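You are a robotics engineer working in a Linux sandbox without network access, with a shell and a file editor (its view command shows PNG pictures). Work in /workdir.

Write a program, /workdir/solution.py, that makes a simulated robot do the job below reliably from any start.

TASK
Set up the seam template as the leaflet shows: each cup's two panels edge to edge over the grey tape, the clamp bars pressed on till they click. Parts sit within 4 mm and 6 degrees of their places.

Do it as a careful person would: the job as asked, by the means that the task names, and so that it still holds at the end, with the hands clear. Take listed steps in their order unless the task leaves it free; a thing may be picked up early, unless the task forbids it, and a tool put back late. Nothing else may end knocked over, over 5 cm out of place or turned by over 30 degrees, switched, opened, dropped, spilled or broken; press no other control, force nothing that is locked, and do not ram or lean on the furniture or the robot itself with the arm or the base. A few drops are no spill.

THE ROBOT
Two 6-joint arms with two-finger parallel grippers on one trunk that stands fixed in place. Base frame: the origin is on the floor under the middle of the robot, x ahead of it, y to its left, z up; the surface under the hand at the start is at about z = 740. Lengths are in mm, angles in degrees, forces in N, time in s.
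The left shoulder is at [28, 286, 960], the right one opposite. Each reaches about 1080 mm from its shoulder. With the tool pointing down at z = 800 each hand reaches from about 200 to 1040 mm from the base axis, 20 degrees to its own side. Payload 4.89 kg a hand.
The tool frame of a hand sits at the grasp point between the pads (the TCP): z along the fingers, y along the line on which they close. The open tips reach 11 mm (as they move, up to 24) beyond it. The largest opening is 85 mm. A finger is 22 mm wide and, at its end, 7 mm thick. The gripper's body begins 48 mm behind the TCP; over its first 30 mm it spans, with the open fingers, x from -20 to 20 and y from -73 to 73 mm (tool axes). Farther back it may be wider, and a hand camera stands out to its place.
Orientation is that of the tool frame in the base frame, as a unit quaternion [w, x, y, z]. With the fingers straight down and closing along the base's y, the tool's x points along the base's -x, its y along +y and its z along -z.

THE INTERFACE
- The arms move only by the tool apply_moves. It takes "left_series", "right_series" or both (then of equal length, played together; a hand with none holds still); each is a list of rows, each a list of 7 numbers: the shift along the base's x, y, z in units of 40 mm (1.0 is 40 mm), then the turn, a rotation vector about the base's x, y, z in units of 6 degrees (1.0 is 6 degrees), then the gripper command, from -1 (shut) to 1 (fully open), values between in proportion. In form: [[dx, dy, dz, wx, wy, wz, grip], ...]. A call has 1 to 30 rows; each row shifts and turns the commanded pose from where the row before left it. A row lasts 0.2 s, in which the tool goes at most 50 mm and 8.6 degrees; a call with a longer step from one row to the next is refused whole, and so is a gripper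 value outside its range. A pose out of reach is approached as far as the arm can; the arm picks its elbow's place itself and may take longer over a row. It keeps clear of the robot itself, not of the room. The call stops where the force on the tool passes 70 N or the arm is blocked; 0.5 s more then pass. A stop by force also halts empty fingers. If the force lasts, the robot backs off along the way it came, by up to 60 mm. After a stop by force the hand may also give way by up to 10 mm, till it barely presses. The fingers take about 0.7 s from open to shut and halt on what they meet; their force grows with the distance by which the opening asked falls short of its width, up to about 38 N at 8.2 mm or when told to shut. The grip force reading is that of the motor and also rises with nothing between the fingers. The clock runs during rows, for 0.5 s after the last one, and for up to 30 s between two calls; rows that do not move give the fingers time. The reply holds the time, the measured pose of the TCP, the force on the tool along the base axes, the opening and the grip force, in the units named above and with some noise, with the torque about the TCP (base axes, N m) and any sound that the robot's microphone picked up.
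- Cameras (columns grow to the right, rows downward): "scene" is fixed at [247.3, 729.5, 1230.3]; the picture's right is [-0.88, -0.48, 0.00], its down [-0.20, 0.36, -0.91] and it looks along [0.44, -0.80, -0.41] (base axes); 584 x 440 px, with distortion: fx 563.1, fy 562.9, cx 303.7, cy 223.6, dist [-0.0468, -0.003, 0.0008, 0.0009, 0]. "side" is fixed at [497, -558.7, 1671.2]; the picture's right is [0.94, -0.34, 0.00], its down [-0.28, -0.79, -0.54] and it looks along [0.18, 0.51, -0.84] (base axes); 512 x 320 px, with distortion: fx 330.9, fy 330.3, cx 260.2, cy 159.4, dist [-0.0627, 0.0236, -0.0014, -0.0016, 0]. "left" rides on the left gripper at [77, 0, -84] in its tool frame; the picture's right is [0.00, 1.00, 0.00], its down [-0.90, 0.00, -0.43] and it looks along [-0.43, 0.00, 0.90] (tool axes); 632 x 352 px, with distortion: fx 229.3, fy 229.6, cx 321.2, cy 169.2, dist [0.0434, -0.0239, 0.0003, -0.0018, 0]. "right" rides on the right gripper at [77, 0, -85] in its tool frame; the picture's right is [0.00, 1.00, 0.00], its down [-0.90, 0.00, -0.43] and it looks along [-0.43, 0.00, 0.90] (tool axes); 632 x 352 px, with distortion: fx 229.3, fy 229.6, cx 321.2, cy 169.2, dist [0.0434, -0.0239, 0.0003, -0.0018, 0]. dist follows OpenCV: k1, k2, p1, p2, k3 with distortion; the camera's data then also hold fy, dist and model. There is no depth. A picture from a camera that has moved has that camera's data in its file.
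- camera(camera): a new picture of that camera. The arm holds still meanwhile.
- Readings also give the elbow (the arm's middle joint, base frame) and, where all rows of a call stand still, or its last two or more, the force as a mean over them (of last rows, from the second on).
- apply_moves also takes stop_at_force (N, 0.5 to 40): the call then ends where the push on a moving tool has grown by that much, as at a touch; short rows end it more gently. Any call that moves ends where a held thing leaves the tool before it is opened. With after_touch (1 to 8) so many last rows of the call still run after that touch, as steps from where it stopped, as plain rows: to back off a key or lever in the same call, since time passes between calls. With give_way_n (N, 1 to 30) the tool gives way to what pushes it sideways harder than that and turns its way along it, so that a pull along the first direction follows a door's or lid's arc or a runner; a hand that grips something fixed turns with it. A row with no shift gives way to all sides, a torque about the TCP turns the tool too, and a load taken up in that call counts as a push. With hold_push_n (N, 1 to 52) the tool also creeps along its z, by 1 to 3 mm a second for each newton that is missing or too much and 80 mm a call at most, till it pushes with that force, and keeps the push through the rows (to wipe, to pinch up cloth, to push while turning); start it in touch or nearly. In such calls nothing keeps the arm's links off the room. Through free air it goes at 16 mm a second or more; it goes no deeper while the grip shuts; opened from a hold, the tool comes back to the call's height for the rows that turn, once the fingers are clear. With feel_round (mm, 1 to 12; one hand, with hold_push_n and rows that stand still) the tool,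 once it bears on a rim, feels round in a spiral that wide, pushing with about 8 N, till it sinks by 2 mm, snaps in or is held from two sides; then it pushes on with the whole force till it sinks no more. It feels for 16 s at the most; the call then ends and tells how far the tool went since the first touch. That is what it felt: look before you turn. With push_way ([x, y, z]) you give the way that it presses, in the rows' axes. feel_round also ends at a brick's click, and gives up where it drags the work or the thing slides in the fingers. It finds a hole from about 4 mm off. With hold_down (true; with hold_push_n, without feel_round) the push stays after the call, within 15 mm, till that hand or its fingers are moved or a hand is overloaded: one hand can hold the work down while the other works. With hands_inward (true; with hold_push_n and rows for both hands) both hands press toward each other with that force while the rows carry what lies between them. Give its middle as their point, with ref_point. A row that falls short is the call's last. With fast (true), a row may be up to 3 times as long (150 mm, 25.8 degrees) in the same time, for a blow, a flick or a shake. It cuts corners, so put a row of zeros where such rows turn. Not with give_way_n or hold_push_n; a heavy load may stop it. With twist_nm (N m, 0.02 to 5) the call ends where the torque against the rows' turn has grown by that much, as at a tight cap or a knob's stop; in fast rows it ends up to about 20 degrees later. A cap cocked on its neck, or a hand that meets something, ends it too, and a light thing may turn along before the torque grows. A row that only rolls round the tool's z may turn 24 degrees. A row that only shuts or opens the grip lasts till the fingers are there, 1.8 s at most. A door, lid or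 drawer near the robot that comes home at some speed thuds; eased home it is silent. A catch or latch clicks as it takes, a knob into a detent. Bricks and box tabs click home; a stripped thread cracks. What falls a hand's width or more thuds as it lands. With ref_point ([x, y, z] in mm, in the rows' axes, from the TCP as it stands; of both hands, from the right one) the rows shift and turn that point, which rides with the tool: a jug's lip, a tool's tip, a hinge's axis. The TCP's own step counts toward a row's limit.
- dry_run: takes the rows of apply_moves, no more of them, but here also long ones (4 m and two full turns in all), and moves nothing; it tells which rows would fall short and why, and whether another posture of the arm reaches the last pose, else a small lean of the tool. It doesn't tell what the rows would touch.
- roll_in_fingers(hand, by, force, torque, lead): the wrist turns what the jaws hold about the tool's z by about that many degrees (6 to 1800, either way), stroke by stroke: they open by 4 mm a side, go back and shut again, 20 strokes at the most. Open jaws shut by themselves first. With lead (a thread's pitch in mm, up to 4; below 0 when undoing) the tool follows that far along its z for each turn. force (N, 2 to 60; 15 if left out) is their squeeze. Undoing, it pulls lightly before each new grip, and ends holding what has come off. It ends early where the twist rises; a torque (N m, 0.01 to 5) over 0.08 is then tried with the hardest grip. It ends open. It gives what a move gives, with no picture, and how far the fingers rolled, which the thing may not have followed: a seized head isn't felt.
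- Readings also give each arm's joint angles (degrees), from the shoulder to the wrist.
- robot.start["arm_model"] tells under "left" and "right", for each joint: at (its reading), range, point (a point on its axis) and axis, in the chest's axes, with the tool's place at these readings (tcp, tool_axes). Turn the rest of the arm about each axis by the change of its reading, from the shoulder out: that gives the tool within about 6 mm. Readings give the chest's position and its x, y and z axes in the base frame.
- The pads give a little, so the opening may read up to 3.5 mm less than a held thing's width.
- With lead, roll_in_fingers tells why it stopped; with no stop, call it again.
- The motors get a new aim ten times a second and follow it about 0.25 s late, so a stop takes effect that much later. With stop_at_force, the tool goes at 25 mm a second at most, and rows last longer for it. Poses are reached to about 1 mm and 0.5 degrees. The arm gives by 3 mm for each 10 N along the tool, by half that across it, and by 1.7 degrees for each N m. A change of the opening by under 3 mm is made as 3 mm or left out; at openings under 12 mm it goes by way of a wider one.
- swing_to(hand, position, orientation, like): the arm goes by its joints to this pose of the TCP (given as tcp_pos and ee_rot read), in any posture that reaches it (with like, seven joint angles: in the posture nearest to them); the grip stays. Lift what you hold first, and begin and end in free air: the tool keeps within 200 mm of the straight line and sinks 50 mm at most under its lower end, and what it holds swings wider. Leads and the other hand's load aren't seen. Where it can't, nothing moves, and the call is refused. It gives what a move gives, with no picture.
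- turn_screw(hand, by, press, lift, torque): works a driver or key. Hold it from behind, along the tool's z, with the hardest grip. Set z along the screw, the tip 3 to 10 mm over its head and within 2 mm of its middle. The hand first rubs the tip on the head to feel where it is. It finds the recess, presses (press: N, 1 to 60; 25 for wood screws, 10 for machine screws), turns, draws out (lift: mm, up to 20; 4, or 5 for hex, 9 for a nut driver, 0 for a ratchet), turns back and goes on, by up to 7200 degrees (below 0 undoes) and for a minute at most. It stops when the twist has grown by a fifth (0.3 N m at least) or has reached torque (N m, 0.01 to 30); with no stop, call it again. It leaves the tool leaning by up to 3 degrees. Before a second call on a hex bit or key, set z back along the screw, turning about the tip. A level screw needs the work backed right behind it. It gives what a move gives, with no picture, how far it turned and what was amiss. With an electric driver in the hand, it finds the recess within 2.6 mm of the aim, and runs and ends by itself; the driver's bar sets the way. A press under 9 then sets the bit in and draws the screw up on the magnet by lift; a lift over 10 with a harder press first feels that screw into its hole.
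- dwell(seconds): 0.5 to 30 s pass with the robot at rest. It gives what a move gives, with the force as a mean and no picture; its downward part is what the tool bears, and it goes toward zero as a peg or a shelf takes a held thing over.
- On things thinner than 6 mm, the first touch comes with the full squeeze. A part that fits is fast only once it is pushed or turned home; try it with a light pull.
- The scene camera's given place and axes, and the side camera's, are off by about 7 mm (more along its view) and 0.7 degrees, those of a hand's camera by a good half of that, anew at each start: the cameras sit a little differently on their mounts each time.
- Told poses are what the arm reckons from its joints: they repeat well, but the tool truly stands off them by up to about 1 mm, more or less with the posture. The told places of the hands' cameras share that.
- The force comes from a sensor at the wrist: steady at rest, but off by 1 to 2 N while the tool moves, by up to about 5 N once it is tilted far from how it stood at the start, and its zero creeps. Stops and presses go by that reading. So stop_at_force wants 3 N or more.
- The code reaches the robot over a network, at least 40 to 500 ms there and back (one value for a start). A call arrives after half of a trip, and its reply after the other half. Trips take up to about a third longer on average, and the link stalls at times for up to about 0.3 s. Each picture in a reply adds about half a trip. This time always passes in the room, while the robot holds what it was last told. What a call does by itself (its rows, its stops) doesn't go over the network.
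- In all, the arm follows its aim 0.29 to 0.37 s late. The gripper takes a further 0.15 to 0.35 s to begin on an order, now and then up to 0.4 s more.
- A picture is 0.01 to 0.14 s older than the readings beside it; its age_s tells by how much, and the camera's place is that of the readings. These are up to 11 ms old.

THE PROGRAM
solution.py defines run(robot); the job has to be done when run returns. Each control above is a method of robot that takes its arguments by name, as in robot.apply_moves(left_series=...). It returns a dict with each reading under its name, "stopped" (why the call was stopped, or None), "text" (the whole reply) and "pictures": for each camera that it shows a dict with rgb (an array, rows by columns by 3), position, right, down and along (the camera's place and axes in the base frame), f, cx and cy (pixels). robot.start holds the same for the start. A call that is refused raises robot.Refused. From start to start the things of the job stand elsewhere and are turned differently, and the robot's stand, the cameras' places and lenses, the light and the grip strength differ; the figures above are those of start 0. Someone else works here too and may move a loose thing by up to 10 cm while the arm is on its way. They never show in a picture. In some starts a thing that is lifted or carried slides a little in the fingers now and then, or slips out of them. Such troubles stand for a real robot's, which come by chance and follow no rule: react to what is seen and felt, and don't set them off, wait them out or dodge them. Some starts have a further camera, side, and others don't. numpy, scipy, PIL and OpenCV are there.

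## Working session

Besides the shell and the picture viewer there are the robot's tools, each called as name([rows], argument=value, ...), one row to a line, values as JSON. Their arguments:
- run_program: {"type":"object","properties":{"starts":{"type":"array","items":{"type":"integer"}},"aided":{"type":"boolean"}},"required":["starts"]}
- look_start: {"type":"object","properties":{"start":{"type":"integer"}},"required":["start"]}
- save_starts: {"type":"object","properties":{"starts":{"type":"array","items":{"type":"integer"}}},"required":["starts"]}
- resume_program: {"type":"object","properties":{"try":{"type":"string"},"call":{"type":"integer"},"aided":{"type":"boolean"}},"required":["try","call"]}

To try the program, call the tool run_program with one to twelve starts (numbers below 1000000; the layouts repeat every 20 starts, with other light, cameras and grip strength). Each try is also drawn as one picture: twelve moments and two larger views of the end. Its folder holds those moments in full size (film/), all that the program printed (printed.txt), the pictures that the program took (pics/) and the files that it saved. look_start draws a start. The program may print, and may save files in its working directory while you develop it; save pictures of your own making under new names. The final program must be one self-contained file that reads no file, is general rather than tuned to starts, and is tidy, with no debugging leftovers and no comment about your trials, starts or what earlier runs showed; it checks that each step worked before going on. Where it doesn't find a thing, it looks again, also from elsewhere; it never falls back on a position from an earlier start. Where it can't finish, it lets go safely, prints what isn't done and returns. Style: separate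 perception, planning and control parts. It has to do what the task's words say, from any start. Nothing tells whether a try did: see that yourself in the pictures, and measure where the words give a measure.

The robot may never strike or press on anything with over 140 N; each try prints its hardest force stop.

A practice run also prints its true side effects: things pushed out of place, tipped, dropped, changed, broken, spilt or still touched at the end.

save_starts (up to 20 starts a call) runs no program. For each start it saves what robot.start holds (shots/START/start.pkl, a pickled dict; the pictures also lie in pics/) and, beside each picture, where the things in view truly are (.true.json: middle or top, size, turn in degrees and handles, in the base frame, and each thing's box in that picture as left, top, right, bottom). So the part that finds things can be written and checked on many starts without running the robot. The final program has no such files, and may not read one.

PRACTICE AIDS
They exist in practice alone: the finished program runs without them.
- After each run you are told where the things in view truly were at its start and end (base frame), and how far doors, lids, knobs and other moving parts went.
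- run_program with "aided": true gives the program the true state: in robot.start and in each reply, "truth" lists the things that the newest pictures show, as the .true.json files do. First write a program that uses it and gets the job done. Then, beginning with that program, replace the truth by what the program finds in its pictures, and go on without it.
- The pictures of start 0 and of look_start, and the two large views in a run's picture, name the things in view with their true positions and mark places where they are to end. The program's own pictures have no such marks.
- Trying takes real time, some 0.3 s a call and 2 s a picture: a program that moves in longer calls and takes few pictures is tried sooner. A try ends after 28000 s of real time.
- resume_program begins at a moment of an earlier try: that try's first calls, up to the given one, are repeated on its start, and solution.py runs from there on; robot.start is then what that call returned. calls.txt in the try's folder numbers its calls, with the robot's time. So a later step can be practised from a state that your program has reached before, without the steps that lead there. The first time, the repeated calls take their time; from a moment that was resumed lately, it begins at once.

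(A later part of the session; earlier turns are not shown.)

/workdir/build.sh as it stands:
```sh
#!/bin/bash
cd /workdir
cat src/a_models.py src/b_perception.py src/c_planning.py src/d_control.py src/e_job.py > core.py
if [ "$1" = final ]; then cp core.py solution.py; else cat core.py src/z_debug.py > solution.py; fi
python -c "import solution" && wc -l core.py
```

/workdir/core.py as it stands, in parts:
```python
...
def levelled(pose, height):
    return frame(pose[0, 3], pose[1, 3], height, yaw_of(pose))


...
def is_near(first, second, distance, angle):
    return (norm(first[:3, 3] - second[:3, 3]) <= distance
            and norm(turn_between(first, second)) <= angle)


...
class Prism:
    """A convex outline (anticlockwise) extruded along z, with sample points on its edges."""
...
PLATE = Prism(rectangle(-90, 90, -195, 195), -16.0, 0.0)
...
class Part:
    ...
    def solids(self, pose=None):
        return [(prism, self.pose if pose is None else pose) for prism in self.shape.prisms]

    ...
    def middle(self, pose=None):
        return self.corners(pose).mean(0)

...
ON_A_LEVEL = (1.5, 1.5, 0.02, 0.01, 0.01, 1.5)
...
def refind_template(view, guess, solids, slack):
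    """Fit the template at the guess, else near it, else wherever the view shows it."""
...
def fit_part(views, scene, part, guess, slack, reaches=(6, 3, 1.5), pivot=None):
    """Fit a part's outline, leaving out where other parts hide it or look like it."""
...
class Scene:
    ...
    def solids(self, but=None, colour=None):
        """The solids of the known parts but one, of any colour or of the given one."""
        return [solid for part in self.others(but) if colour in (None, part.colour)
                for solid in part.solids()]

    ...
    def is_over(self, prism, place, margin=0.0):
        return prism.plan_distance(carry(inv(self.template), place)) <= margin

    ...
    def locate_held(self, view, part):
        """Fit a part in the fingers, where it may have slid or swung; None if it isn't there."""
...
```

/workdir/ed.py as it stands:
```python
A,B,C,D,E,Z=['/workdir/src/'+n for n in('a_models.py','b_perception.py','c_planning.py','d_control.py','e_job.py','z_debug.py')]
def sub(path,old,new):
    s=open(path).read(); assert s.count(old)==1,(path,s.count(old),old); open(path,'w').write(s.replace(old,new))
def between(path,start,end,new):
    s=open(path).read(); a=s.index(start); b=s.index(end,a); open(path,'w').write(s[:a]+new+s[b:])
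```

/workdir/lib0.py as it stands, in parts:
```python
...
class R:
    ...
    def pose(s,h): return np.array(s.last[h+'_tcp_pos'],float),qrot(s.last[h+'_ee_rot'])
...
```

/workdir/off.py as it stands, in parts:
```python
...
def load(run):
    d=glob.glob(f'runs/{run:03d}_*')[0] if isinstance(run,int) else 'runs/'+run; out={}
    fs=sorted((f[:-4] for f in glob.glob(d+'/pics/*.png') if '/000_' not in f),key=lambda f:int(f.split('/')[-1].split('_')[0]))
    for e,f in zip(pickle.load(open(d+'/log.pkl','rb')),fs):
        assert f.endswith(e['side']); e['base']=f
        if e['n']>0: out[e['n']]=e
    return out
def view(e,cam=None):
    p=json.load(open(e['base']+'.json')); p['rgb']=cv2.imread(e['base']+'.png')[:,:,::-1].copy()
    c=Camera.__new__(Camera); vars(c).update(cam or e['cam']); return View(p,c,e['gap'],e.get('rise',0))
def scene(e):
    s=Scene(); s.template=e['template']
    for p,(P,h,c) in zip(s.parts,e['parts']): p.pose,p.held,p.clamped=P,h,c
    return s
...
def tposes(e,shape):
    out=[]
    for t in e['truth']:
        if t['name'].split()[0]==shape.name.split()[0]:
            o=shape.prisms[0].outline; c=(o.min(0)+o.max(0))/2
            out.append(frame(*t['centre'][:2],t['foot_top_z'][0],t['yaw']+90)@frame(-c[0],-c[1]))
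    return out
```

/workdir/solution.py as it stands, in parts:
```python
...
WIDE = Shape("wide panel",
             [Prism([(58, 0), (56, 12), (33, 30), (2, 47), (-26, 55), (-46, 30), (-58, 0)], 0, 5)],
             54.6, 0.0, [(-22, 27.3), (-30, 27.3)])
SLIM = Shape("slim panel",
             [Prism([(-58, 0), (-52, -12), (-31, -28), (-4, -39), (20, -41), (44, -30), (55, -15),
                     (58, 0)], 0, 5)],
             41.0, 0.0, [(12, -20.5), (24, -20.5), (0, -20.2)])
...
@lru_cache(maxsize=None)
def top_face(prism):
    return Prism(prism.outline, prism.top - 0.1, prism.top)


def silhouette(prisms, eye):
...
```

View /workdir/runs/024_start1001/film.png

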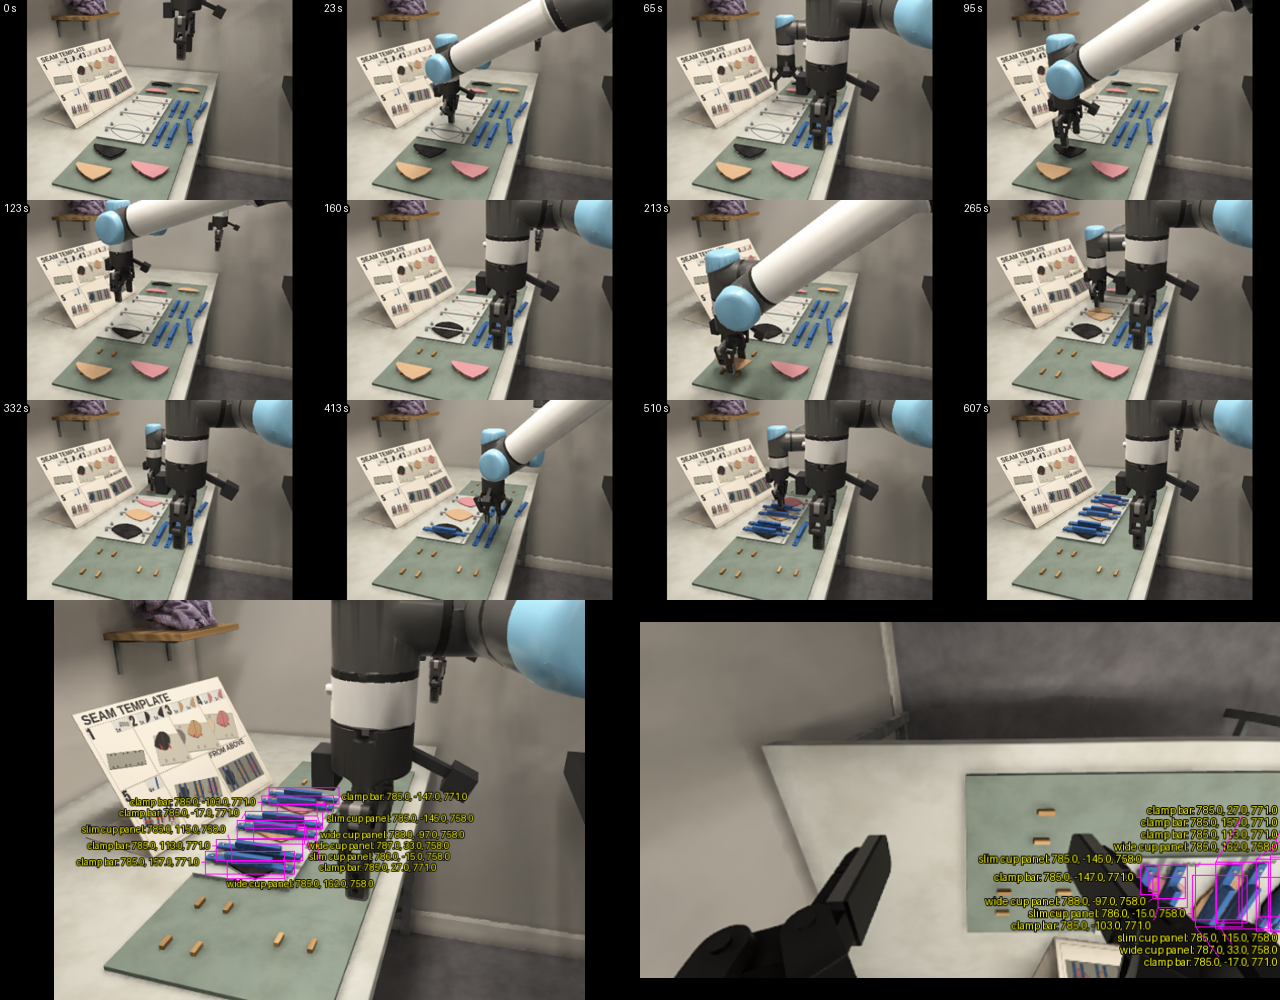

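```bash
cd /workdir && cat src/z_debug.py && cat off.py | head -60 && ls runs | tail -30 && ls runs/024_start1001
```

```text
# ---- debug ----
import pickle as _pk, time as _time, copy as _copy, traceback as _tb
_L=[]; _state={'n':0,'truth':None,'t':0,'job':None}
def _f(P): return 'None' if P is None else '[%.1f %.1f %.1f | %.1f t%.1f]'%(*P[:3,3],yaw_of(P),tilt_of(P))
class _R:
    def __init__(s,r): s.r=r; s.start=r.start; s.Refused=r.Refused
    def apply_moves(s,**k):
        o=s.r.apply_moves(**k); _state['n']+=1; _state['t']=o['t']; h='left' if 'left_series' in k else 'right'
        if o.get('truth'): _state['truth']=o['truth']
        print('  #%d %.0fs %s n%d g%s'%(_state['n'],o['t'],h[0],len(k[h+'_series']),k.get('stop_at_force','-')),o[h+'_tcp_pos'],'F',o[h+'_ft_force'],'gap',o[h+'_finger_gap'],o.get('heard',''),'TOUCH' if 'changed by as much' in (o['stopped'] or '') else (o['stopped'] or '')[:200],['FEEL '+l for l in o['text'].splitlines() if 'first touch' in l] if 'feel_round' in k else '')
        return o
    def camera(s,**k):
        o=s.r.camera(**k); _state['n']+=1
        if o.get('truth'): _state['truth']=o['truth']
        return o
def _err(p,pose=None):
    pose=p.pose if pose is None else pose
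    if not _state['truth'] or pose is None: return ''
    o=p.shape.prisms[0].outline; c=carry(pose,[*((o.min(0)+o.max(0))/2),9.5 if p.shape is BAR else 2.5])
    T=[t for t in _state['truth'] if t['name'].split()[0]==p.shape.name.split()[0]]
    if not T: return ''
    t=min(T,key=lambda t:norm(c-t['centre']))
    return 'err %s yaw %.1f tilt %s'%(np.round(c-t['centre'],1),(yaw_of(pose)-t['yaw']-90+90)%180-90,t['tilt'])
_view=Arm.view
def _v(self):
    if len(_L)>260: raise KeyError('picture cap')
    v=_view(self); v.n=_state['n']; j=_state['job']
    _L.append(dict(n=v.n,side=self.side,gap=v.gap,rise=self.rise,cam=_copy.deepcopy(vars(self.camera)),template=j.scene.template,truth=_state['truth'],hold=self.hold,
        parts=[(p.pose,p.held,p.clamped) for p in j.scene.parts]))
    print('  #%d picture %s'%(v.n,self.side)); return v
Arm.view=_v
_upd=Scene.update
def _u(self,view):
    t0=_time.process_time(); old=[None if p.pose is None else p.pose.copy() for p in self.parts]; _upd(self,view)
    print('    update %.1fs template'%(_time.process_time()-t0),_f(self.template))
    for i,(p,o) in enumerate(zip(self.parts,old)):
        if (o is None)!=(p.pose is None) or (o is not None and not is_near(o,p.pose,2,2)): print('      *',i,p,_f(o),'->',_f(p.pose),_err(p))
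Scene.update=_u
_loc=Scene.locate
def _l(self,views,part,guess):
    f=_loc(self,views,part,guess)
    if part.pose is not None: print('    locate',part,len(views),_f(f.pose),'on T',_f(inv(self.template)@f.pose),'sup %.2f/%d'%(f.support,f.count),_err(part,f.pose))
    return f
Scene.locate=_l
_lh=Scene.locate_held
def _h(self,view,part):
    P=_lh(self,view,part)
    print('    held',part,None if P is None else ('change %s %s'%(np.round((inv(part.pose)@P)[:3,3],1),np.round(turn_between(part.pose,P),1)),_err(part,P)))
    return P
Scene.locate_held=_h
_fm=fit_mount
def fit_mount(fits,h):
    r=_fm(fits,h); print('    mount',np.round(r[0][:3,3],1),np.round(turn_between(np.eye(4),r[0]),2),_f(r[1]),'err %.2f'%r[2],[(round(f.support,2),int(f.count)) for f in fits],np.round(fits[0].edges[0].view.camera.white)); return r
def _wrap(name):
    g=getattr(Job,name)
    def w(self,*a,**k):
        if name!='find' or a[0].pose is None: print('>',name,*[_f(x) if isinstance(x,np.ndarray) else getattr(x,'side',str(x)[:30]) for x in a[:2] if not isinstance(x,Plan)])
        return g(self,*a,**k)
    setattr(Job,name,w)
for _n in('fetch','set_down','recover','clamp','push_seam_shut','inspect','calibrate','clear_way','slide','examine','review','find','put_away'): _wrap(_n)
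TEST=[]
_th=Arm.thread
def _t(self,seated):
    o=TEST.pop(0) if TEST else (0,0); print('> thread',o,_f(seated)); return _th(self,frame(*o)@seated)
Arm.thread=_t
_dr=Job.slide
def _g(self,part,goal,means,spot):
    a=self.scene.on_template(part)
    try: _dr(self,part,goal,means,spot)
    finally: print('  DRAG',means,part,_f(a),'goal',_f(goal),'got',_f(None if part.pose is None else self.scene.on_template(part)))
Job.slide=_g
DROPS=7; _rng=[None]
_lu=Job.line_up
def _d(self,plan):
    arm=plan.arm
    if _rng[0] is None: _rng[0]=np.random.default_rng(int(self.robot.start['pictures']['left']['rgb'].sum())+SEED)
    if _state.get('drops',0)<DROPS and _rng[0].random()<(0.3 if arm.part.shape is BAR else 0.5) and norm((self.target(plan)-arm.pose)[:2,3])>30:
        _state['drops']=_state.get('drops',0)+1; u=_rng[0].random()
        a,b=numbers_of(arm.pose),numbers_of(arm.above(self.target(plan),clear_height(self.scene)))
        if HARD and arm.part.shape is BAR: u=0.55+0.45*u
        elif HARD:
            y0,y1=self.scene.on_template(arm.part)[1,3],plan.goal[1,3]; want=np.sign(y0)*(180+40*u)
            if abs(y0)>235 and 0<(want-y0)/(y1-y0)<1: u=(want-y0)/(y1-y0)
        self.go(arm,frame(*(a+u*(b-a)))@FINGERS_DOWN)
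        print('  DROP',arm.part,'share %.2f'%u,'at',_f(inv(self.scene.template)@arm.part.pose))
        o=arm.opening; arm.set_opening(arm.gap+12); arm.set_opening(o)
    return _lu(self,plan)
Job.line_up=_d; SEED=1; HARD=1
_init=Job.__init__
def _i(self,r): _init(self,r); _state['job']=self
Job.__init__=_i
_run=run
RESUME=None
def _resume(R):
    import base64; S=_pk.loads(base64.b64decode(RESUME)); r=R.r
    if S['pre']:
        a=S['pre']; o=r.apply_moves(**{a+'_series':[[0,0,0,0,0,0,2*22/85-1]]*3}); print('PRE',o.get('heard'))
    st=dict(r.dwell(seconds=0.5)); st.update(S['start']); st['pictures']={a:r.camera(camera=a)['pictures'][a] for a in('left','right')}; R.start=st
    _L.extend([dict(n=-1,side='left'),dict(n=-2,side='right')])
    def ready(self):
        for a in self.arms: vars(a.camera).update(S['cam'][a.side]); a.correct_heights(S['rise'][a.side]); a.opening=a.gap
        self.scene.template=S['template']; self.active=min(self.arms,key=lambda a:a.pose[2,3])
        for p,(P,h,c) in zip(self.scene.parts,S['parts']):
            p.pose,p.clamped=P,c
            if h: p.lose(); p.dropped=True
        self.recover()
    Job.get_ready=ready
def run(robot):
    import sys,io
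    buf=io.StringIO(); out=sys.stdout; sys.stdout=buf; t0=_time.time()
    R=_R(robot)
    try:
        if RESUME: _resume(R)
        _run(R)
    except Exception: _tb.print_exc(file=buf)
    finally:
        sc=_state['job'].scene
        if sc.template is not None:
            print('FINAL',[(c,np.round(offset_in_cup(sc,w),1).tolist(),np.round(offset_in_cup(sc,s),1).tolist()) for c,(w,s) in sc.pairs.items()])
        sys.stdout=out; open('trace.txt','w').write(buf.getvalue()); _pk.dump(_L,open('log.pkl','wb'))
        said=Counter(line[:100] for line in buf.getvalue().splitlines() if (not line.startswith((' ','>')) or 'File' in line) and not line.startswith('FINAL') and not (line.startswith('Trying') and 'left the fingers' in line))
        for line,n in said.items(): print(n,line)
        print('drops',_state.get('drops',0))
        print('calls',_state['n'],'pictures',len(_L),'robot s',_state['t'],'real s',round(_time.time()-t0),'cpu',round(_time.process_time()))
import importlib,json,pickle,glob,sys
from core import *
import core
np.set_printoptions(precision=2,suppress=True,linewidth=200)
def load(run):
    d=glob.glob(f'runs/{run:03d}_*')[0] if isinstance(run,int) else 'runs/'+run; out={}
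    fs=sorted((f[:-4] for f in glob.glob(d+'/pics/*.png') if '/000_' not in f),key=lambda f:int(f.split('/')[-1].split('_')[0]))
    for e,f in zip(pickle.load(open(d+'/log.pkl','rb')),fs):
        assert f.endswith(e['side']); e['base']=f
        if e['n']>0: out[e['n']]=e
    return out
def view(e,cam=None):
    p=json.load(open(e['base']+'.json')); p['rgb']=cv2.imread(e['base']+'.png')[:,:,::-1].copy()
    c=Camera.__new__(Camera); vars(c).update(cam or e['cam']); return View(p,c,e['gap'],e.get('rise',0))
def scene(e):
    s=Scene(); s.template=e['template']
    for p,(P,h,c) in zip(s.parts,e['parts']): p.pose,p.held,p.clamped=P,h,c
    return s
def ff(P): return 'None' if P is None else '[%.1f %.1f %.1f | %.1f t%.1f]'%(*P[:3,3],yaw_of(P),tilt_of(P))
def crop(v,part,pose,fit=None,Z=4,pad=10):
    im=cv2.resize((np.clip(v.rgb,0,1.2)**.7*220).astype(np.uint8)[:,:,::-1],None,fx=Z,fy=Z,interpolation=cv2.INTER_CUBIC)
    pts=silhouette(part.shape.prisms,carry(inv(pose),v.pose[:3,3]))[0]; px=v.project(carry(pose,pts))
    for q in px: cv2.circle(im,tuple(np.int32((q+.5)*Z)),1,(0,255,0),-1)
    if fit is not None:
        for q in fit.edges[0].pixels: cv2.circle(im,tuple(np.int32((q+.5)*Z)),2,(0,0,255),-1)
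    a=np.maximum(np.int32((px.min(0)-pad)*Z),0); b=np.int32((px.max(0)+pad)*Z)
    return im[a[1]:b[1],a[0]:b[0]]
def save(ims,name='tmp/a.png',nc=99):
    rows=[]
    for k in range(0,len(ims),nc):
        r=ims[k:k+nc]; H=max(i.shape[0] for i in r); rows.append(np.hstack([np.pad(i,((0,H-i.shape[0]),(0,4),(0,0))) for i in r]))
    W=max(r.shape[1] for r in rows); cv2.imwrite(name,np.vstack([np.pad(r,((0,4),(0,W-r.shape[1]),(0,0))) for r in rows]))
def tposes(e,shape):
    out=[]
    for t in e['truth']:
        if t['name'].split()[0]==shape.name.split()[0]:
            o=shape.prisms[0].outline; c=(o.min(0)+o.max(0))/2
            out.append(frame(*t['centre'][:2],t['foot_top_z'][0],t['yaw']+90)@frame(-c[0],-c[1]))
    return out
019_start49
019_start50
020_start52
020_start53
020_start54
020_start55
020_start56
020_start57
020_start58
020_start59
021_start55
022_start60
022_start61
022_start62
022_start63
022_start64
022_start65
022_start66
022_start67
023_start47
024_start1000
024_start1001
024_start1002
024_start1003
024_start1004
024_start1005
024_start1006
024_start1007
024_start1008
024_start1009
calls.txt
film
film.png
pics
printed.txt
solution.py
```

```bash
cd /workdir && ls runs | grep -E '^01[01]' | tr '\n' ' '; echo; for d in runs/011_*; do echo $d; grep -E "FINAL" $d/trace.txt | cut -c1-220; done; d=$(ls -d runs/011_* | head -1); grep -E "held .* wide|locate .* wide|^> (push|set_down|inspect)" $d/trace.txt | cut -c1-200 | head -40
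```

```text
010_start1 010_start6 011_start10 011_start11 011_start12 011_start13 011_start2 011_start3 011_start4 011_start5 011_start6 011_start7 011_start8 011_start9 
runs/011_start10
FINAL [('black', [-0.6, -0.3, 0.3], [0.6, 0.2, 0.3]), ('beige', [-1.0, -0.5, 0.4], [-0.6, 1.7, 0.2]), ('pink', [-0.6, -0.8, 0.2], [0.2, 1.3, 0.5])]
runs/011_start11
FINAL [('black', [0.2, 1.2, -0.7], [0.2, 0.7, 0.3]), ('beige', [1.0, 1.4, 0.4], [-0.1, 1.7, 0.9]), ('pink', [1.4, -0.5, -0.0], [0.5, 0.2, 0.1])]
runs/011_start12
FINAL [('black', [-1.0, -0.1, -0.1], [0.8, 0.5, 0.2]), ('beige', [0.9, -0.0, -0.0], [0.4, 1.0, 0.2]), ('pink', [1.0, 0.8, -0.6], [0.5, 1.9, 0.1])]
runs/011_start13
FINAL [('black', [0.2, 1.6, 0.2], [0.1, 1.3, 0.5]), ('beige', [0.6, 0.0, 0.3], [0.1, 1.1, 0.6]), ('pink', [0.6, 0.6, 0.3], [-0.4, 2.0, 0.8])]
runs/011_start2
FINAL [('black', [0.2, 1.1, 0.2], [0.8, 1.1, 0.7]), ('beige', [0.5, 0.3, -0.3], [0.2, 1.3, 0.4]), ('pink', [0.6, -0.1, 0.1], [0.5, 1.0, 0.6])]
runs/011_start3
FINAL [('black', [-1.1, -0.7, 1.2], [1.7, -0.7, -0.1]), ('beige', [0.4, 0.7, 0.4], [-0.4, 1.9, 0.5]), ('pink', [0.9, 0.5, 0.1], [0.1, 1.7, 0.4])]
runs/011_start4
FINAL [('black', [-0.7, -0.3, 0.3], [-0.5, 1.0, 0.2]), ('beige', [-0.3, -0.9, 0.1], [0.3, 0.8, 0.3]), ('pink', [0.1, -0.2, 0.1], [-0.1, 1.2, 0.4])]
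runs/011_start5
FINAL [('black', [0.7, 1.0, -0.9], [0.9, 0.1, 0.4]), ('beige', [-0.1, -0.7, 0.2], [0.5, 0.9, 0.2]), ('pink', [1.3, 0.4, 0.2], [0.3, 1.5, 0.5])]
runs/011_start6
FINAL [('black', [0.2, 0.8, -0.3], [0.3, 0.7, 0.1]), ('beige', [1.3, 0.3, 0.2], [-0.1, 1.1, -0.0]), ('pink', [1.2, 0.7, -0.1], [0.6, 1.5, 0.4])]
runs/011_start7
FINAL [('black', [-1.6, -1.3, -0.4], [-0.6, 0.0, -0.7]), ('beige', [0.8, 1.9, 2.6], [-1.0, 2.0, 2.0]), ('pink', [0.9, -0.3, 0.0], [-0.7, 1.0, -0.0])]
runs/011_start8
FINAL [('black', [-0.7, -0.4, 0.3], [-0.4, 0.2, -0.2]), ('beige', [0.9, -0.6, 0.2], [-0.2, 0.1, -0.2]), ('pink', [1.7, 0.7, 0.0], [0.4, 1.6, 0.6])]
runs/011_start9
FINAL [('black', [-0.6, 1.2, 0.2], [0.5, 1.4, 0.7]), ('beige', [1.2, 0.8, -0.1], [-0.7, 1.8, 0.2]), ('pink', [0.7, 0.0, 0.6], [-0.1, 1.1, 0.6])]
    locate black wide panel 1 [795.0 247.1 755.8 | 0.1 t0.0] on T [9.9 242.7 0.0 | 0.1 t0.0] sup 1.00/114 err [-0.1 -0.4  0.3] yaw 0.1 tilt 0
    held black wide panel ('change [ 1.  -0.1  0.4] [-0.3 -0.3  0.4]', 'err [ 0.5 -0.3 -1. ] yaw 0.5 tilt 1')
> set_down
> inspect black
    locate black wide panel 1 [784.5 132.0 755.8 | 0.1 t0.0] on T [-0.7 127.4 0.0 | -0.0 t0.0] sup 1.00/112 err [ 0.4 -0.5  0.3] yaw 0.1 tilt 0
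> set_down
> inspect black
    locate black wide panel 1 [784.1 132.0 755.8 | 0.1 t0.0] on T [-0.8 127.3 -0.0 | -0.1 t0.0] sup 1.00/114 err [ 0.1 -0.5  0.3] yaw 0.1 tilt 0
> push_seam_shut black
> inspect black
    locate black wide panel 1 [784.5 134.1 755.8 | 0.4 t0.0] on T [-0.5 129.7 -0.0 | 0.3 t0.0] sup 1.00/54 err [-0.6 -0.4  0.3] yaw 0.4 tilt 0
    locate beige wide panel 1 [794.6 347.2 755.8 | 0.1 t0.0] on T [9.1 342.5 -0.0 | 0.2 t0.0] sup 1.00/112 err [-0.5 -0.3  0.3] yaw 0.1 tilt 0
    held beige wide panel ('change [1.2 0.1 0.4] [-0.9 -0.   0.1]', 'err [ 0.2 -0.1 -0.4] yaw -0.0 tilt 1')
> set_down
> inspect beige
    locate beige wide panel 1 [784.2 2.1 755.8 | 0.0 t0.0] on T [-0.5 -2.3 -0.0 | -0.1 t0.0] sup 0.88/99 err [-0.9 -0.4  0.3] yaw 0.0 tilt 0
> set_down
> inspect beige
    locate beige wide panel 1 [785.8 2.6 754.1 | -0.1 t1.2] on T [-0.6 -2.5 -1.7 | -0.1 t1.2] sup 0.96/104 err [ 0.9  0.1 -1.9] yaw -0.1 tilt 0
    locate beige wide panel 2 [785.6 2.4 754.9 | -0.2 t2.1] on T [-0.8 -2.6 -0.9 | -0.2 t2.1] sup 0.97/219 err [ 0.8  0.  -1.5] yaw -0.2 tilt 0
> push_seam_shut beige
> inspect beige
    locate beige wide panel 1 [785.7 4.5 755.8 | 0.4 t0.0] on T [-0.8 -0.5 -0.0 | 0.4 t0.0] sup 1.00/47 err [ 0.5 -1.   0.3] yaw 0.4 tilt 0
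    locate pink wide panel 1 [639.3 297.3 755.8 | 0.2 t0.0] on T [-147.3 292.3 0.0 | 0.2 t0.0] sup 1.00/112 err [-0.8 -0.2  0.3] yaw 0.2 tilt 0
    held pink wide panel ('change [ 1.2  0.2 -0. ] [-0.7  0.7  0.4]', 'err [ 0.4  0.  -0. ] yaw 0.3 tilt 1')
> set_down
> inspect pink
    locate pink wide panel 1 [785.8 -127.2 755.8 | -0.2 t0.0] on T [-0.5 -132.3 -0.0 | -0.3 t0.0] sup 0.88/89 err [0.9 0.3 0.3] yaw -0.2 tilt 0
> set_down
> inspect pink
    locate pink wide panel 1 [786.0 -127.1 755.8 | -0.2 t0.0] on T [-0.4 -132.3 -0.0 | -0.3 t0.0] sup 0.85/92 err [1.1 0.4 0.3] yaw -0.2 tilt 0
> push_seam_shut pink
> inspect pink
    locate pink wide panel 1 [785.8 -125.6 755.8 | 0.2 t0.0] on T [-0.5 -130.8 -0.0 | 0.2 t0.0] sup 1.00/52 err [ 0.7 -1.1  0.3] yaw 0.2 tilt 0
> inspect pink
> inspect beige
> inspect black
```

```bash
cd /workdir && cat > t30.py <<'EOF'
import re,glob,sys,numpy as np,collections
np.set_printoptions(precision=1,suppress=True,linewidth=200)
for pat in sys.argv[1:]:
    S=collections.defaultdict(list)
    for d in sorted(glob.glob(f'runs/{pat}_*')):
        stage=collections.Counter(); last=None; T=None
        for l in open(d+'/trace.txt'):
            if l.startswith('> ') and not l.startswith('> inspect'): last=l.split()[1]
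            m=re.match(r'\s+update .* template \[(\S+) (\S+)',l)
            if m: T=np.array([float(m[1]),float(m[2])])
            m=re.match(r'\s+locate (\w+) (\w+) panel \d \[(\S+) (\S+) .*on T \[(\S+) (\S+) (\S+) \| (\S+) t(\S+)\] sup (\S+)/(\d+) err \[(.*)\]',l)
            if m and last in('set_down','push_seam_shut'):
                cup={'black':130,'beige':0,'pink':-130}[m[1]]
                x,y=float(m[5]),float(m[6])-cup
                if abs(x)>6 or abs(y)>25: continue
                e=np.array(m[12].split(),float)
                Tt=np.array([min((685,735,785),key=lambda v:abs(v-T[0])),min((-45,5,55,105),key=lambda v:abs(v-T[1]))])
                true=np.array([float(m[3]),float(m[4])])-e[:2]-Tt-(0,cup)
                S[m[1],m[2],last].append([x,y,*true,float(m[8])])
    print(pat)
    for k in sorted(S):
        a=np.array(S[k]); print(k,len(a),'est',a[:,:2].mean(0),a[:,:2].std(0),'true',a[:,2:4].mean(0),a[:,2:4].std(0),'true-est',(a[:,2:4]-a[:,:2]).mean(0),(a[:,2:4]-a[:,:2]).std(0),'max',np.abs(a[:,2]).max().round(1))
EOF
python t30.py 011 022
```

```text
011
('beige', 'slim', 'push_seam_shut') 13 est [-0.6  1.3] [1.2 0.5] true [0.1 0.4] [0.5 0.7] true-est [ 0.7 -0.9] [1.  0.7] max 1.0
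('beige', 'slim', 'set_down') 14 est [ -1.1 -15. ] [1.2 0.5] true [ -0.5 -15. ] [1.2 0.5] true-est [ 0.6 -0. ] [0.3 0.3] max 3.5
('beige', 'wide', 'push_seam_shut') 14 est [0.9 0.5] [1.  1.1] true [1.2 0.3] [0.7 0.9] true-est [ 0.3 -0.2] [0.6 0.9] max 2.3
('beige', 'wide', 'set_down') 33 est [ 0.6 -2.2] [0.6 0.5] true [ 0.8 -2.7] [0.6 0.4] true-est [ 0.2 -0.5] [0.4 0.4] max 2.0
('black', 'slim', 'push_seam_shut') 12 est [0.3 0.5] [0.6 0.6] true [0.4 0.3] [0.5 0.8] true-est [ 0.1 -0.2] [0.4 0.4] max 1.0
('black', 'slim', 'set_down') 13 est [ -0.9 -15.2] [0.6 0.6] true [ -0.7 -15.3] [0.5 0.8] true-est [ 0.1 -0.2] [0.5 0.5] max 1.2
('black', 'wide', 'push_seam_shut') 12 est [-0.4  0.3] [0.6 0.9] true [-0.4  0.1] [0.5 0.8] true-est [ 0.  -0.2] [0.6 0.7] max 1.3
('black', 'wide', 'set_down') 25 est [-0.7 -2.3] [0.4 0.6] true [-0.6 -2.5] [0.5 0.7] true-est [ 0.1 -0.3] [0.4 0.5] max 1.1
('pink', 'slim', 'push_seam_shut') 12 est [-0.   1.3] [0.4 0.4] true [0.3 0.8] [0.5 0.6] true-est [ 0.4 -0.6] [0.4 0.3] max 1.0
('pink', 'slim', 'set_down') 12 est [ -1.2 -14.9] [0.2 0.4] true [ -0.7 -14.8] [0.5 0.6] true-est [0.5 0.1] [0.4 0.4] max 1.2
('pink', 'wide', 'push_seam_shut') 12 est [0.9 0.1] [0.6 0.5] true [1.1 0.7] [0.7 0.6] true-est [0.3 0.5] [0.3 0.4] max 2.2
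('pink', 'wide', 'set_down') 27 est [ 0.5 -1.9] [1.2 0.5] true [ 0.9 -2.2] [0.7 0.6] true-est [ 0.4 -0.3] [1.1 0.3] max 1.9
022
('beige', 'slim', 'push_seam_shut') 12 est [-0.2  1.3] [0.5 0.5] true [0.  0.4] [0.7 0.8] true-est [ 0.2 -0.9] [0.6 0.8] max 1.3
('beige', 'slim', 'set_down') 17 est [-1.5 -8.9] [1.5 8.1] true [-0.5 -9.6] [0.9 7.4] true-est [ 0.9 -0.8] [1.7 1.5] max 2.3
('beige', 'wide', 'push_seam_shut') 12 est [0.6 0.1] [0.8 0.8] true [1.  0.2] [0.9 0.7] true-est [0.4 0.1] [0.5 0.9] max 2.3
('beige', 'wide', 'set_down') 24 est [ 0.9 -1.4] [0.8 1. ] true [ 1.2 -1.7] [1.2 1. ] true-est [ 0.3 -0.3] [0.5 0.6] max 2.8
('black', 'slim', 'push_seam_shut') 11 est [0.  0.9] [0.3 0.6] true [0.3 0.9] [0.5 0.5] true-est [ 0.3 -0.1] [0.3 0.3] max 1.1
('black', 'slim', 'set_down') 16 est [ -0.5 -12.5] [1.4 6.8] true [ -0.1 -12.4] [1.4 6.8] true-est [0.4 0.1] [0.3 0.3] max 3.4
('black', 'wide', 'push_seam_shut') 10 est [-1.1  0.2] [0.6 0.7] true [-0.7  0.5] [0.4 0.6] true-est [0.4 0.3] [0.6 0.5] max 1.0
('black', 'wide', 'set_down') 23 est [-1.3 -1.9] [0.6 1.1] true [-0.9 -1.8] [0.7 1.3] true-est [0.4 0.1] [0.4 0.3] max 2.9
('pink', 'slim', 'push_seam_shut') 11 est [-0.3  1. ] [0.4 0.6] true [0.3 0.1] [0.6 0.9] true-est [ 0.6 -0.8] [0.4 0.8] max 1.2
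('pink', 'slim', 'set_down') 14 est [-0.8 -8.2] [0.7 7.4] true [-0.2 -8.6] [0.9 7.2] true-est [ 0.6 -0.3] [0.6 0.8] max 1.4
('pink', 'wide', 'push_seam_shut') 12 est [ 0.4 -0.4] [1.  0.5] true [1.1 0.2] [1.2 0.9] true-est [0.8 0.7] [0.3 1.2] max 2.3
('pink', 'wide', 'set_down') 23 est [ 0.3 -1.8] [1.5 0.8] true [ 1.1 -1.8] [1.1 1.3] true-est [0.8 0. ] [1.6 0.8] max 2.0
```

```bash
cd /workdir && cat > t31.py <<'EOF'
import re,glob,sys,numpy as np,collections
np.set_printoptions(precision=2,suppress=True,linewidth=200)
S=collections.defaultdict(list)
for pat in sys.argv[1:]:
    for d in sorted(glob.glob(f'runs/{pat}_*')):
        held=None; T=None; tcp=None
        for l in open(d+'/trace.txt'):
            m=re.match(r'\s+update .* template \[(\S+) (\S+)',l)
            if m:
                T=np.array([float(m[1]),float(m[2])]); Tt=np.array([min((685,735,785),key=lambda v:abs(v-T[0])),min((-45,5,55,105),key=lambda v:abs(v-T[1]))])
                if held and held.get('T') is None: held['T']=T-Tt
            if l.startswith('> fetch') or l.startswith('> recover'): held=None
            m=re.match(r"\s+held (\w+) (\w+) panel \('change \[(.*?)\] \[(.*?)\]', 'err \[(.*?)\]",l)
            if m: held=dict(k=(m[1],m[2]),ch=np.array(m[3].split(),float),rot=np.array(m[4].split(),float),e=np.array(m[5].split(),float),T=None)
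            m=re.match(r'\s+locate (\w+) (\w+) panel \d \[(\S+) (\S+) .*on T \[(\S+) (\S+) (\S+) \| (\S+) t(\S+)\] sup (\S+)/(\d+) err \[(.*)\]',l)
            if m and held and held['k']==(m[1],m[2]):
                cup={'black':130,'beige':0,'pink':-130}[m[1]]
                e=np.array(m[12].split(),float)
                true=np.array([float(m[3]),float(m[4])])-e[:2]-Tt-(0,cup)
                if abs(true[0])<5 and abs(true[1])<25 and abs(held['ch'][0])<4: S[held['k']].append([held['ch'][0],held['ch'][2],held['rot'][1],held['e'][0],held['e'][2],held['T'][0],true[0],float(m[5]),true[0]+held['e'][0]-held['T'][0]])
                held=None
print('cols: change x, z, pitch | held err x, z | T err x | true x | est x | unexplained')
for k in sorted(S):
    a=np.array(S[k]); print(k,len(a),a.mean(0),a.std(0))
EOF
python t31.py 011 022 020
```

```text
cols: change x, z, pitch | held err x, z | T err x | true x | est x | unexplained
('beige', 'slim') 34 [-0.04  0.22  0.11  0.01 -0.87  0.03 -0.67 -1.12 -0.69] [0.49 0.31 0.61 0.66 0.78 0.71 1.11 1.01 1.06]
('beige', 'wide') 31 [-0.28  0.04 -0.65 -1.01 -0.3   0.12  1.04  0.8  -0.09] [0.65 0.46 0.47 0.85 0.43 0.56 0.82 0.65 0.62]
('black', 'slim') 27 [ 0.36  0.27 -0.19  0.06 -0.5   0.27 -0.87 -1.18 -1.09] [0.82 0.27 0.55 0.67 0.69 0.61 0.54 0.54 0.57]
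('black', 'wide') 33 [ 0.85 -0.07 -0.03  0.76 -0.75  0.27 -0.68 -0.95 -0.19] [0.52 0.45 0.5  0.56 0.66 0.55 0.66 0.55 0.59]
('pink', 'slim') 25 [-0.03  0.21  0.   -0.02 -0.86 -0.09 -0.79 -1.19 -0.71] [0.43 0.22 0.41 0.79 0.59 0.8  0.49 0.29 0.53]
('pink', 'wide') 28 [-0.2  -0.05 -0.38 -1.06 -0.34 -0.25  1.14  0.28  0.33] [0.69 0.41 0.57 0.7  0.56 0.64 0.67 1.56 0.66]
```

```bash
cd /workdir && cat > t32.py <<'EOF'
from off import *
import collections, multiprocessing as mp, os
DEPTHS=(0.1,1.0,2.0,3.0)
def work(d):
    L=load(os.path.basename(d)); out=[]
    for n,e in L.items():
        if e['template'] is None or not e['truth'] or np.allclose(e['cam']['correction'],np.eye(4)): continue
        s=scene(e); v=view(e)
        T=s.template; Tt=np.array([min((685,735,785),key=lambda a:abs(a-T[0,3])),min((-45,5,55,105),key=lambda a:abs(a-T[1,3]))])
        if any(b.clamped for b in s.bars): continue
        for p in s.parts[:6]:
            if p.pose is None: continue
            if p.held: p.pose=v.tool@e['hold']
            sight=v.eye-p.middle()
            if norm(sight)>200 or norm((v.tool[:3,3]-p.middle())[:2])>45: continue
            tp=min(tposes(e,p.shape),key=lambda P:norm(P[:3,3]-p.pose[:3,3]),default=None)
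            if tp is None or not is_near(tp,p.pose,5,5): continue
            on=s.is_over(PLATE,p.middle())
            kind='held' if p.held else 'plate' if on else 'riser'
            if kind=='plate':
                mate=[q for q in s.pairs[p.colour] if q is not p][0]
                if mate.pose is not None and norm(mate.pose[:3,3]-p.pose[:3,3])<5: kind='pair'
            ft=refind_template(v,T,s.solids(),ON_A_LEVEL) if on else None
            Terr=(ft.pose[:2,3]-Tt) if ft is not None else np.zeros(2)
            row=[]
            for depth in DEPTHS:
                core.top_face=lambda prism,depth=depth: Prism(prism.outline,prism.top-depth,prism.top)
                if p.held: P=s.locate_held(v,p); sup=1
                else: f=fit_part([v],s,p,levelled(p.pose,T[2,3]),ON_A_LEVEL); P,sup=f.pose,f.support
                if P is None: row=None; break
                row+=[*((p.middle(P)-p.middle(tp))[:2]-Terr),sup]
            if row: out.append(((p.colour,p.shape.name[:4],kind),row))
    return out
if __name__=='__main__':
    S=collections.defaultdict(list)
    with mp.Pool(min(8,os.cpu_count())) as pool:
        for out in pool.map(work,sorted(glob.glob('runs/011_*'))):
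            for k,r in out: S[k].append(r)
    for k in sorted(S,key=lambda k:(k[2],k[1],k[0])):
        a=np.array(S[k]); m=a.mean(0); print(k,len(a),' | '.join('%5.2f %5.2f s%.2f'%tuple(m[3*i:3*i+3]) for i in range(len(DEPTHS))),'sd',a[:,:2].std(0))
EOF
nproc; time python t32.py
```

```text
2
('beige', 'slim', 'held') 14 -0.12  0.16 s1.00 |  0.02  0.16 s1.00 |  0.19  0.17 s1.00 |  0.38  0.17 s1.00 sd [0.35 0.43]
('black', 'slim', 'held') 15  0.03  0.06 s1.00 |  0.03  0.06 s1.00 |  0.03  0.06 s1.00 |  0.03  0.06 s1.00 sd [0.29 0.33]
('pink', 'slim', 'held') 12 -0.01 -0.34 s1.00 |  0.12 -0.34 s1.00 |  0.27 -0.34 s1.00 |  0.45 -0.33 s1.00 sd [0.27 0.27]
('beige', 'wide', 'held') 12 -0.98  0.86 s1.00 | -0.77  0.83 s1.00 | -0.31  0.78 s1.00 |  0.17  0.75 s1.00 sd [0.61 0.43]
('black', 'wide', 'held') 13  0.42  0.37 s1.00 |  0.42  0.37 s1.00 |  0.42  0.37 s1.00 |  0.42  0.37 s1.00 sd [0.34 0.48]
('pink', 'wide', 'held') 14 -0.72  0.45 s1.00 | -0.54  0.43 s1.00 | -0.09  0.39 s1.00 |  0.39  0.35 s1.00 sd [0.68 0.39]
('beige', 'slim', 'pair') 13 -0.37  0.68 s1.00 | -0.38  0.68 s1.00 | -0.42  0.69 s0.99 | -0.46  0.69 s0.99 sd [0.4  0.36]
('black', 'slim', 'pair') 24 -0.16  0.02 s0.93 | -0.16  0.02 s0.93 | -0.16  0.02 s0.93 | -0.16  0.02 s0.93 sd [0.45 0.41]
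('pink', 'slim', 'pair') 12 -0.21  0.59 s1.00 | -0.21  0.58 s1.00 | -0.24  0.59 s1.00 | -0.29  0.58 s0.98 sd [0.36 0.3 ]
('beige', 'wide', 'pair') 14 -0.40  0.03 s0.98 | -0.34 -0.01 s0.98 | -0.27 -0.05 s0.98 | -0.21 -0.10 s0.98 sd [0.44 0.62]
('black', 'wide', 'pair') 24  0.00  0.15 s0.87 |  0.00  0.15 s0.87 |  0.00  0.15 s0.87 |  0.00  0.15 s0.87 sd [0.72 0.72]
('pink', 'wide', 'pair') 12 -0.11 -0.51 s1.00 | -0.05 -0.54 s1.00 |  0.00 -0.57 s1.00 |  0.06 -0.60 s1.00 sd [0.3  0.43]
('beige', 'slim', 'plate') 17 -0.51  0.07 s1.00 | -0.47  0.03 s0.99 | -0.43 -0.02 s0.99 | -0.36 -0.10 s0.97 sd [0.31 0.3 ]
('black', 'slim', 'plate') 17 -0.23  0.13 s0.99 | -0.23  0.13 s0.99 | -0.23  0.13 s0.99 | -0.23  0.13 s0.99 sd [0.47 0.41]
('pink', 'slim', 'plate') 12 -0.36 -0.08 s1.00 | -0.33 -0.13 s0.99 | -0.29 -0.19 s0.99 | -0.25 -0.26 s0.98 sd [0.43 0.38]
('beige', 'wide', 'plate') 32 -0.32  0.47 s0.92 | -0.20  0.47 s0.92 | -0.08  0.48 s0.92 |  0.06  0.48 s0.90 sd [0.37 0.36]
('black', 'wide', 'plate') 28 -0.17  0.12 s0.98 | -0.17  0.12 s0.98 | -0.17  0.12 s0.98 | -0.17  0.12 s0.98 sd [0.49 0.47]
('pink', 'wide', 'plate') 27 -0.08  0.29 s0.96 |  0.02  0.30 s0.96 |  0.13  0.30 s0.96 |  0.25  0.31 s0.94 sd [0.34 0.27]
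('beige', 'slim', 'riser') 12 -0.09  0.02 s1.00 | -0.05  0.03 s1.00 | -0.00  0.04 s1.00 |  0.05  0.05 s0.99 sd [0.58 0.26]
('black', 'slim', 'riser') 12 -0.12 -0.24 s0.98 | -0.12 -0.24 s0.98 | -0.12 -0.24 s0.98 | -0.12 -0.24 s0.98 sd [0.58 0.62]
('pink', 'slim', 'riser') 12 -0.14  0.09 s1.00 | -0.10  0.10 s1.00 | -0.05  0.12 s1.00 |  0.00  0.13 s0.99 sd [0.65 0.19]
('beige', 'wide', 'riser') 12 -0.64  0.24 s0.97 | -0.39  0.21 s0.99 | -0.12  0.17 s0.99 |  0.17  0.13 s1.00 sd [0.4 0.4]
('black', 'wide', 'riser') 12  0.05  0.07 s1.00 |  0.05  0.07 s1.00 |  0.05  0.07 s1.00 |  0.05  0.07 s1.00 sd [0.42 0.64]
('pink', 'wide', 'riser') 12 -0.78  0.16 s0.98 | -0.52  0.13 s0.99 | -0.26  0.09 s1.00 |  0.01  0.05 s0.99 sd [0.39 0.37]
real	0m49.702s
user	1m35.744s
sys	0m0.454s
```

```bash
cd /workdir && cp -r src src_v5 && python - <<'EOF'
from ed import *
sub(B, '''def top_face(prism):
    return Prism(prism.outline, prism.top - 0.1, prism.top)
''', '''def top_face(prism):
    """The prism's top, with the strip of its shaded sides that blends with it in a picture."""
    return Prism(prism.outline, prism.top - 2.0, prism.top)
''')
EOF
./build.sh final && python -W error -c "
import solution as s
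print(len(s.top_face(s.WIDE.prisms[0]).points), len(s.top_face(s.SLIM.prisms[0]).points))"
```

```text
1890 core.py
224 228
```

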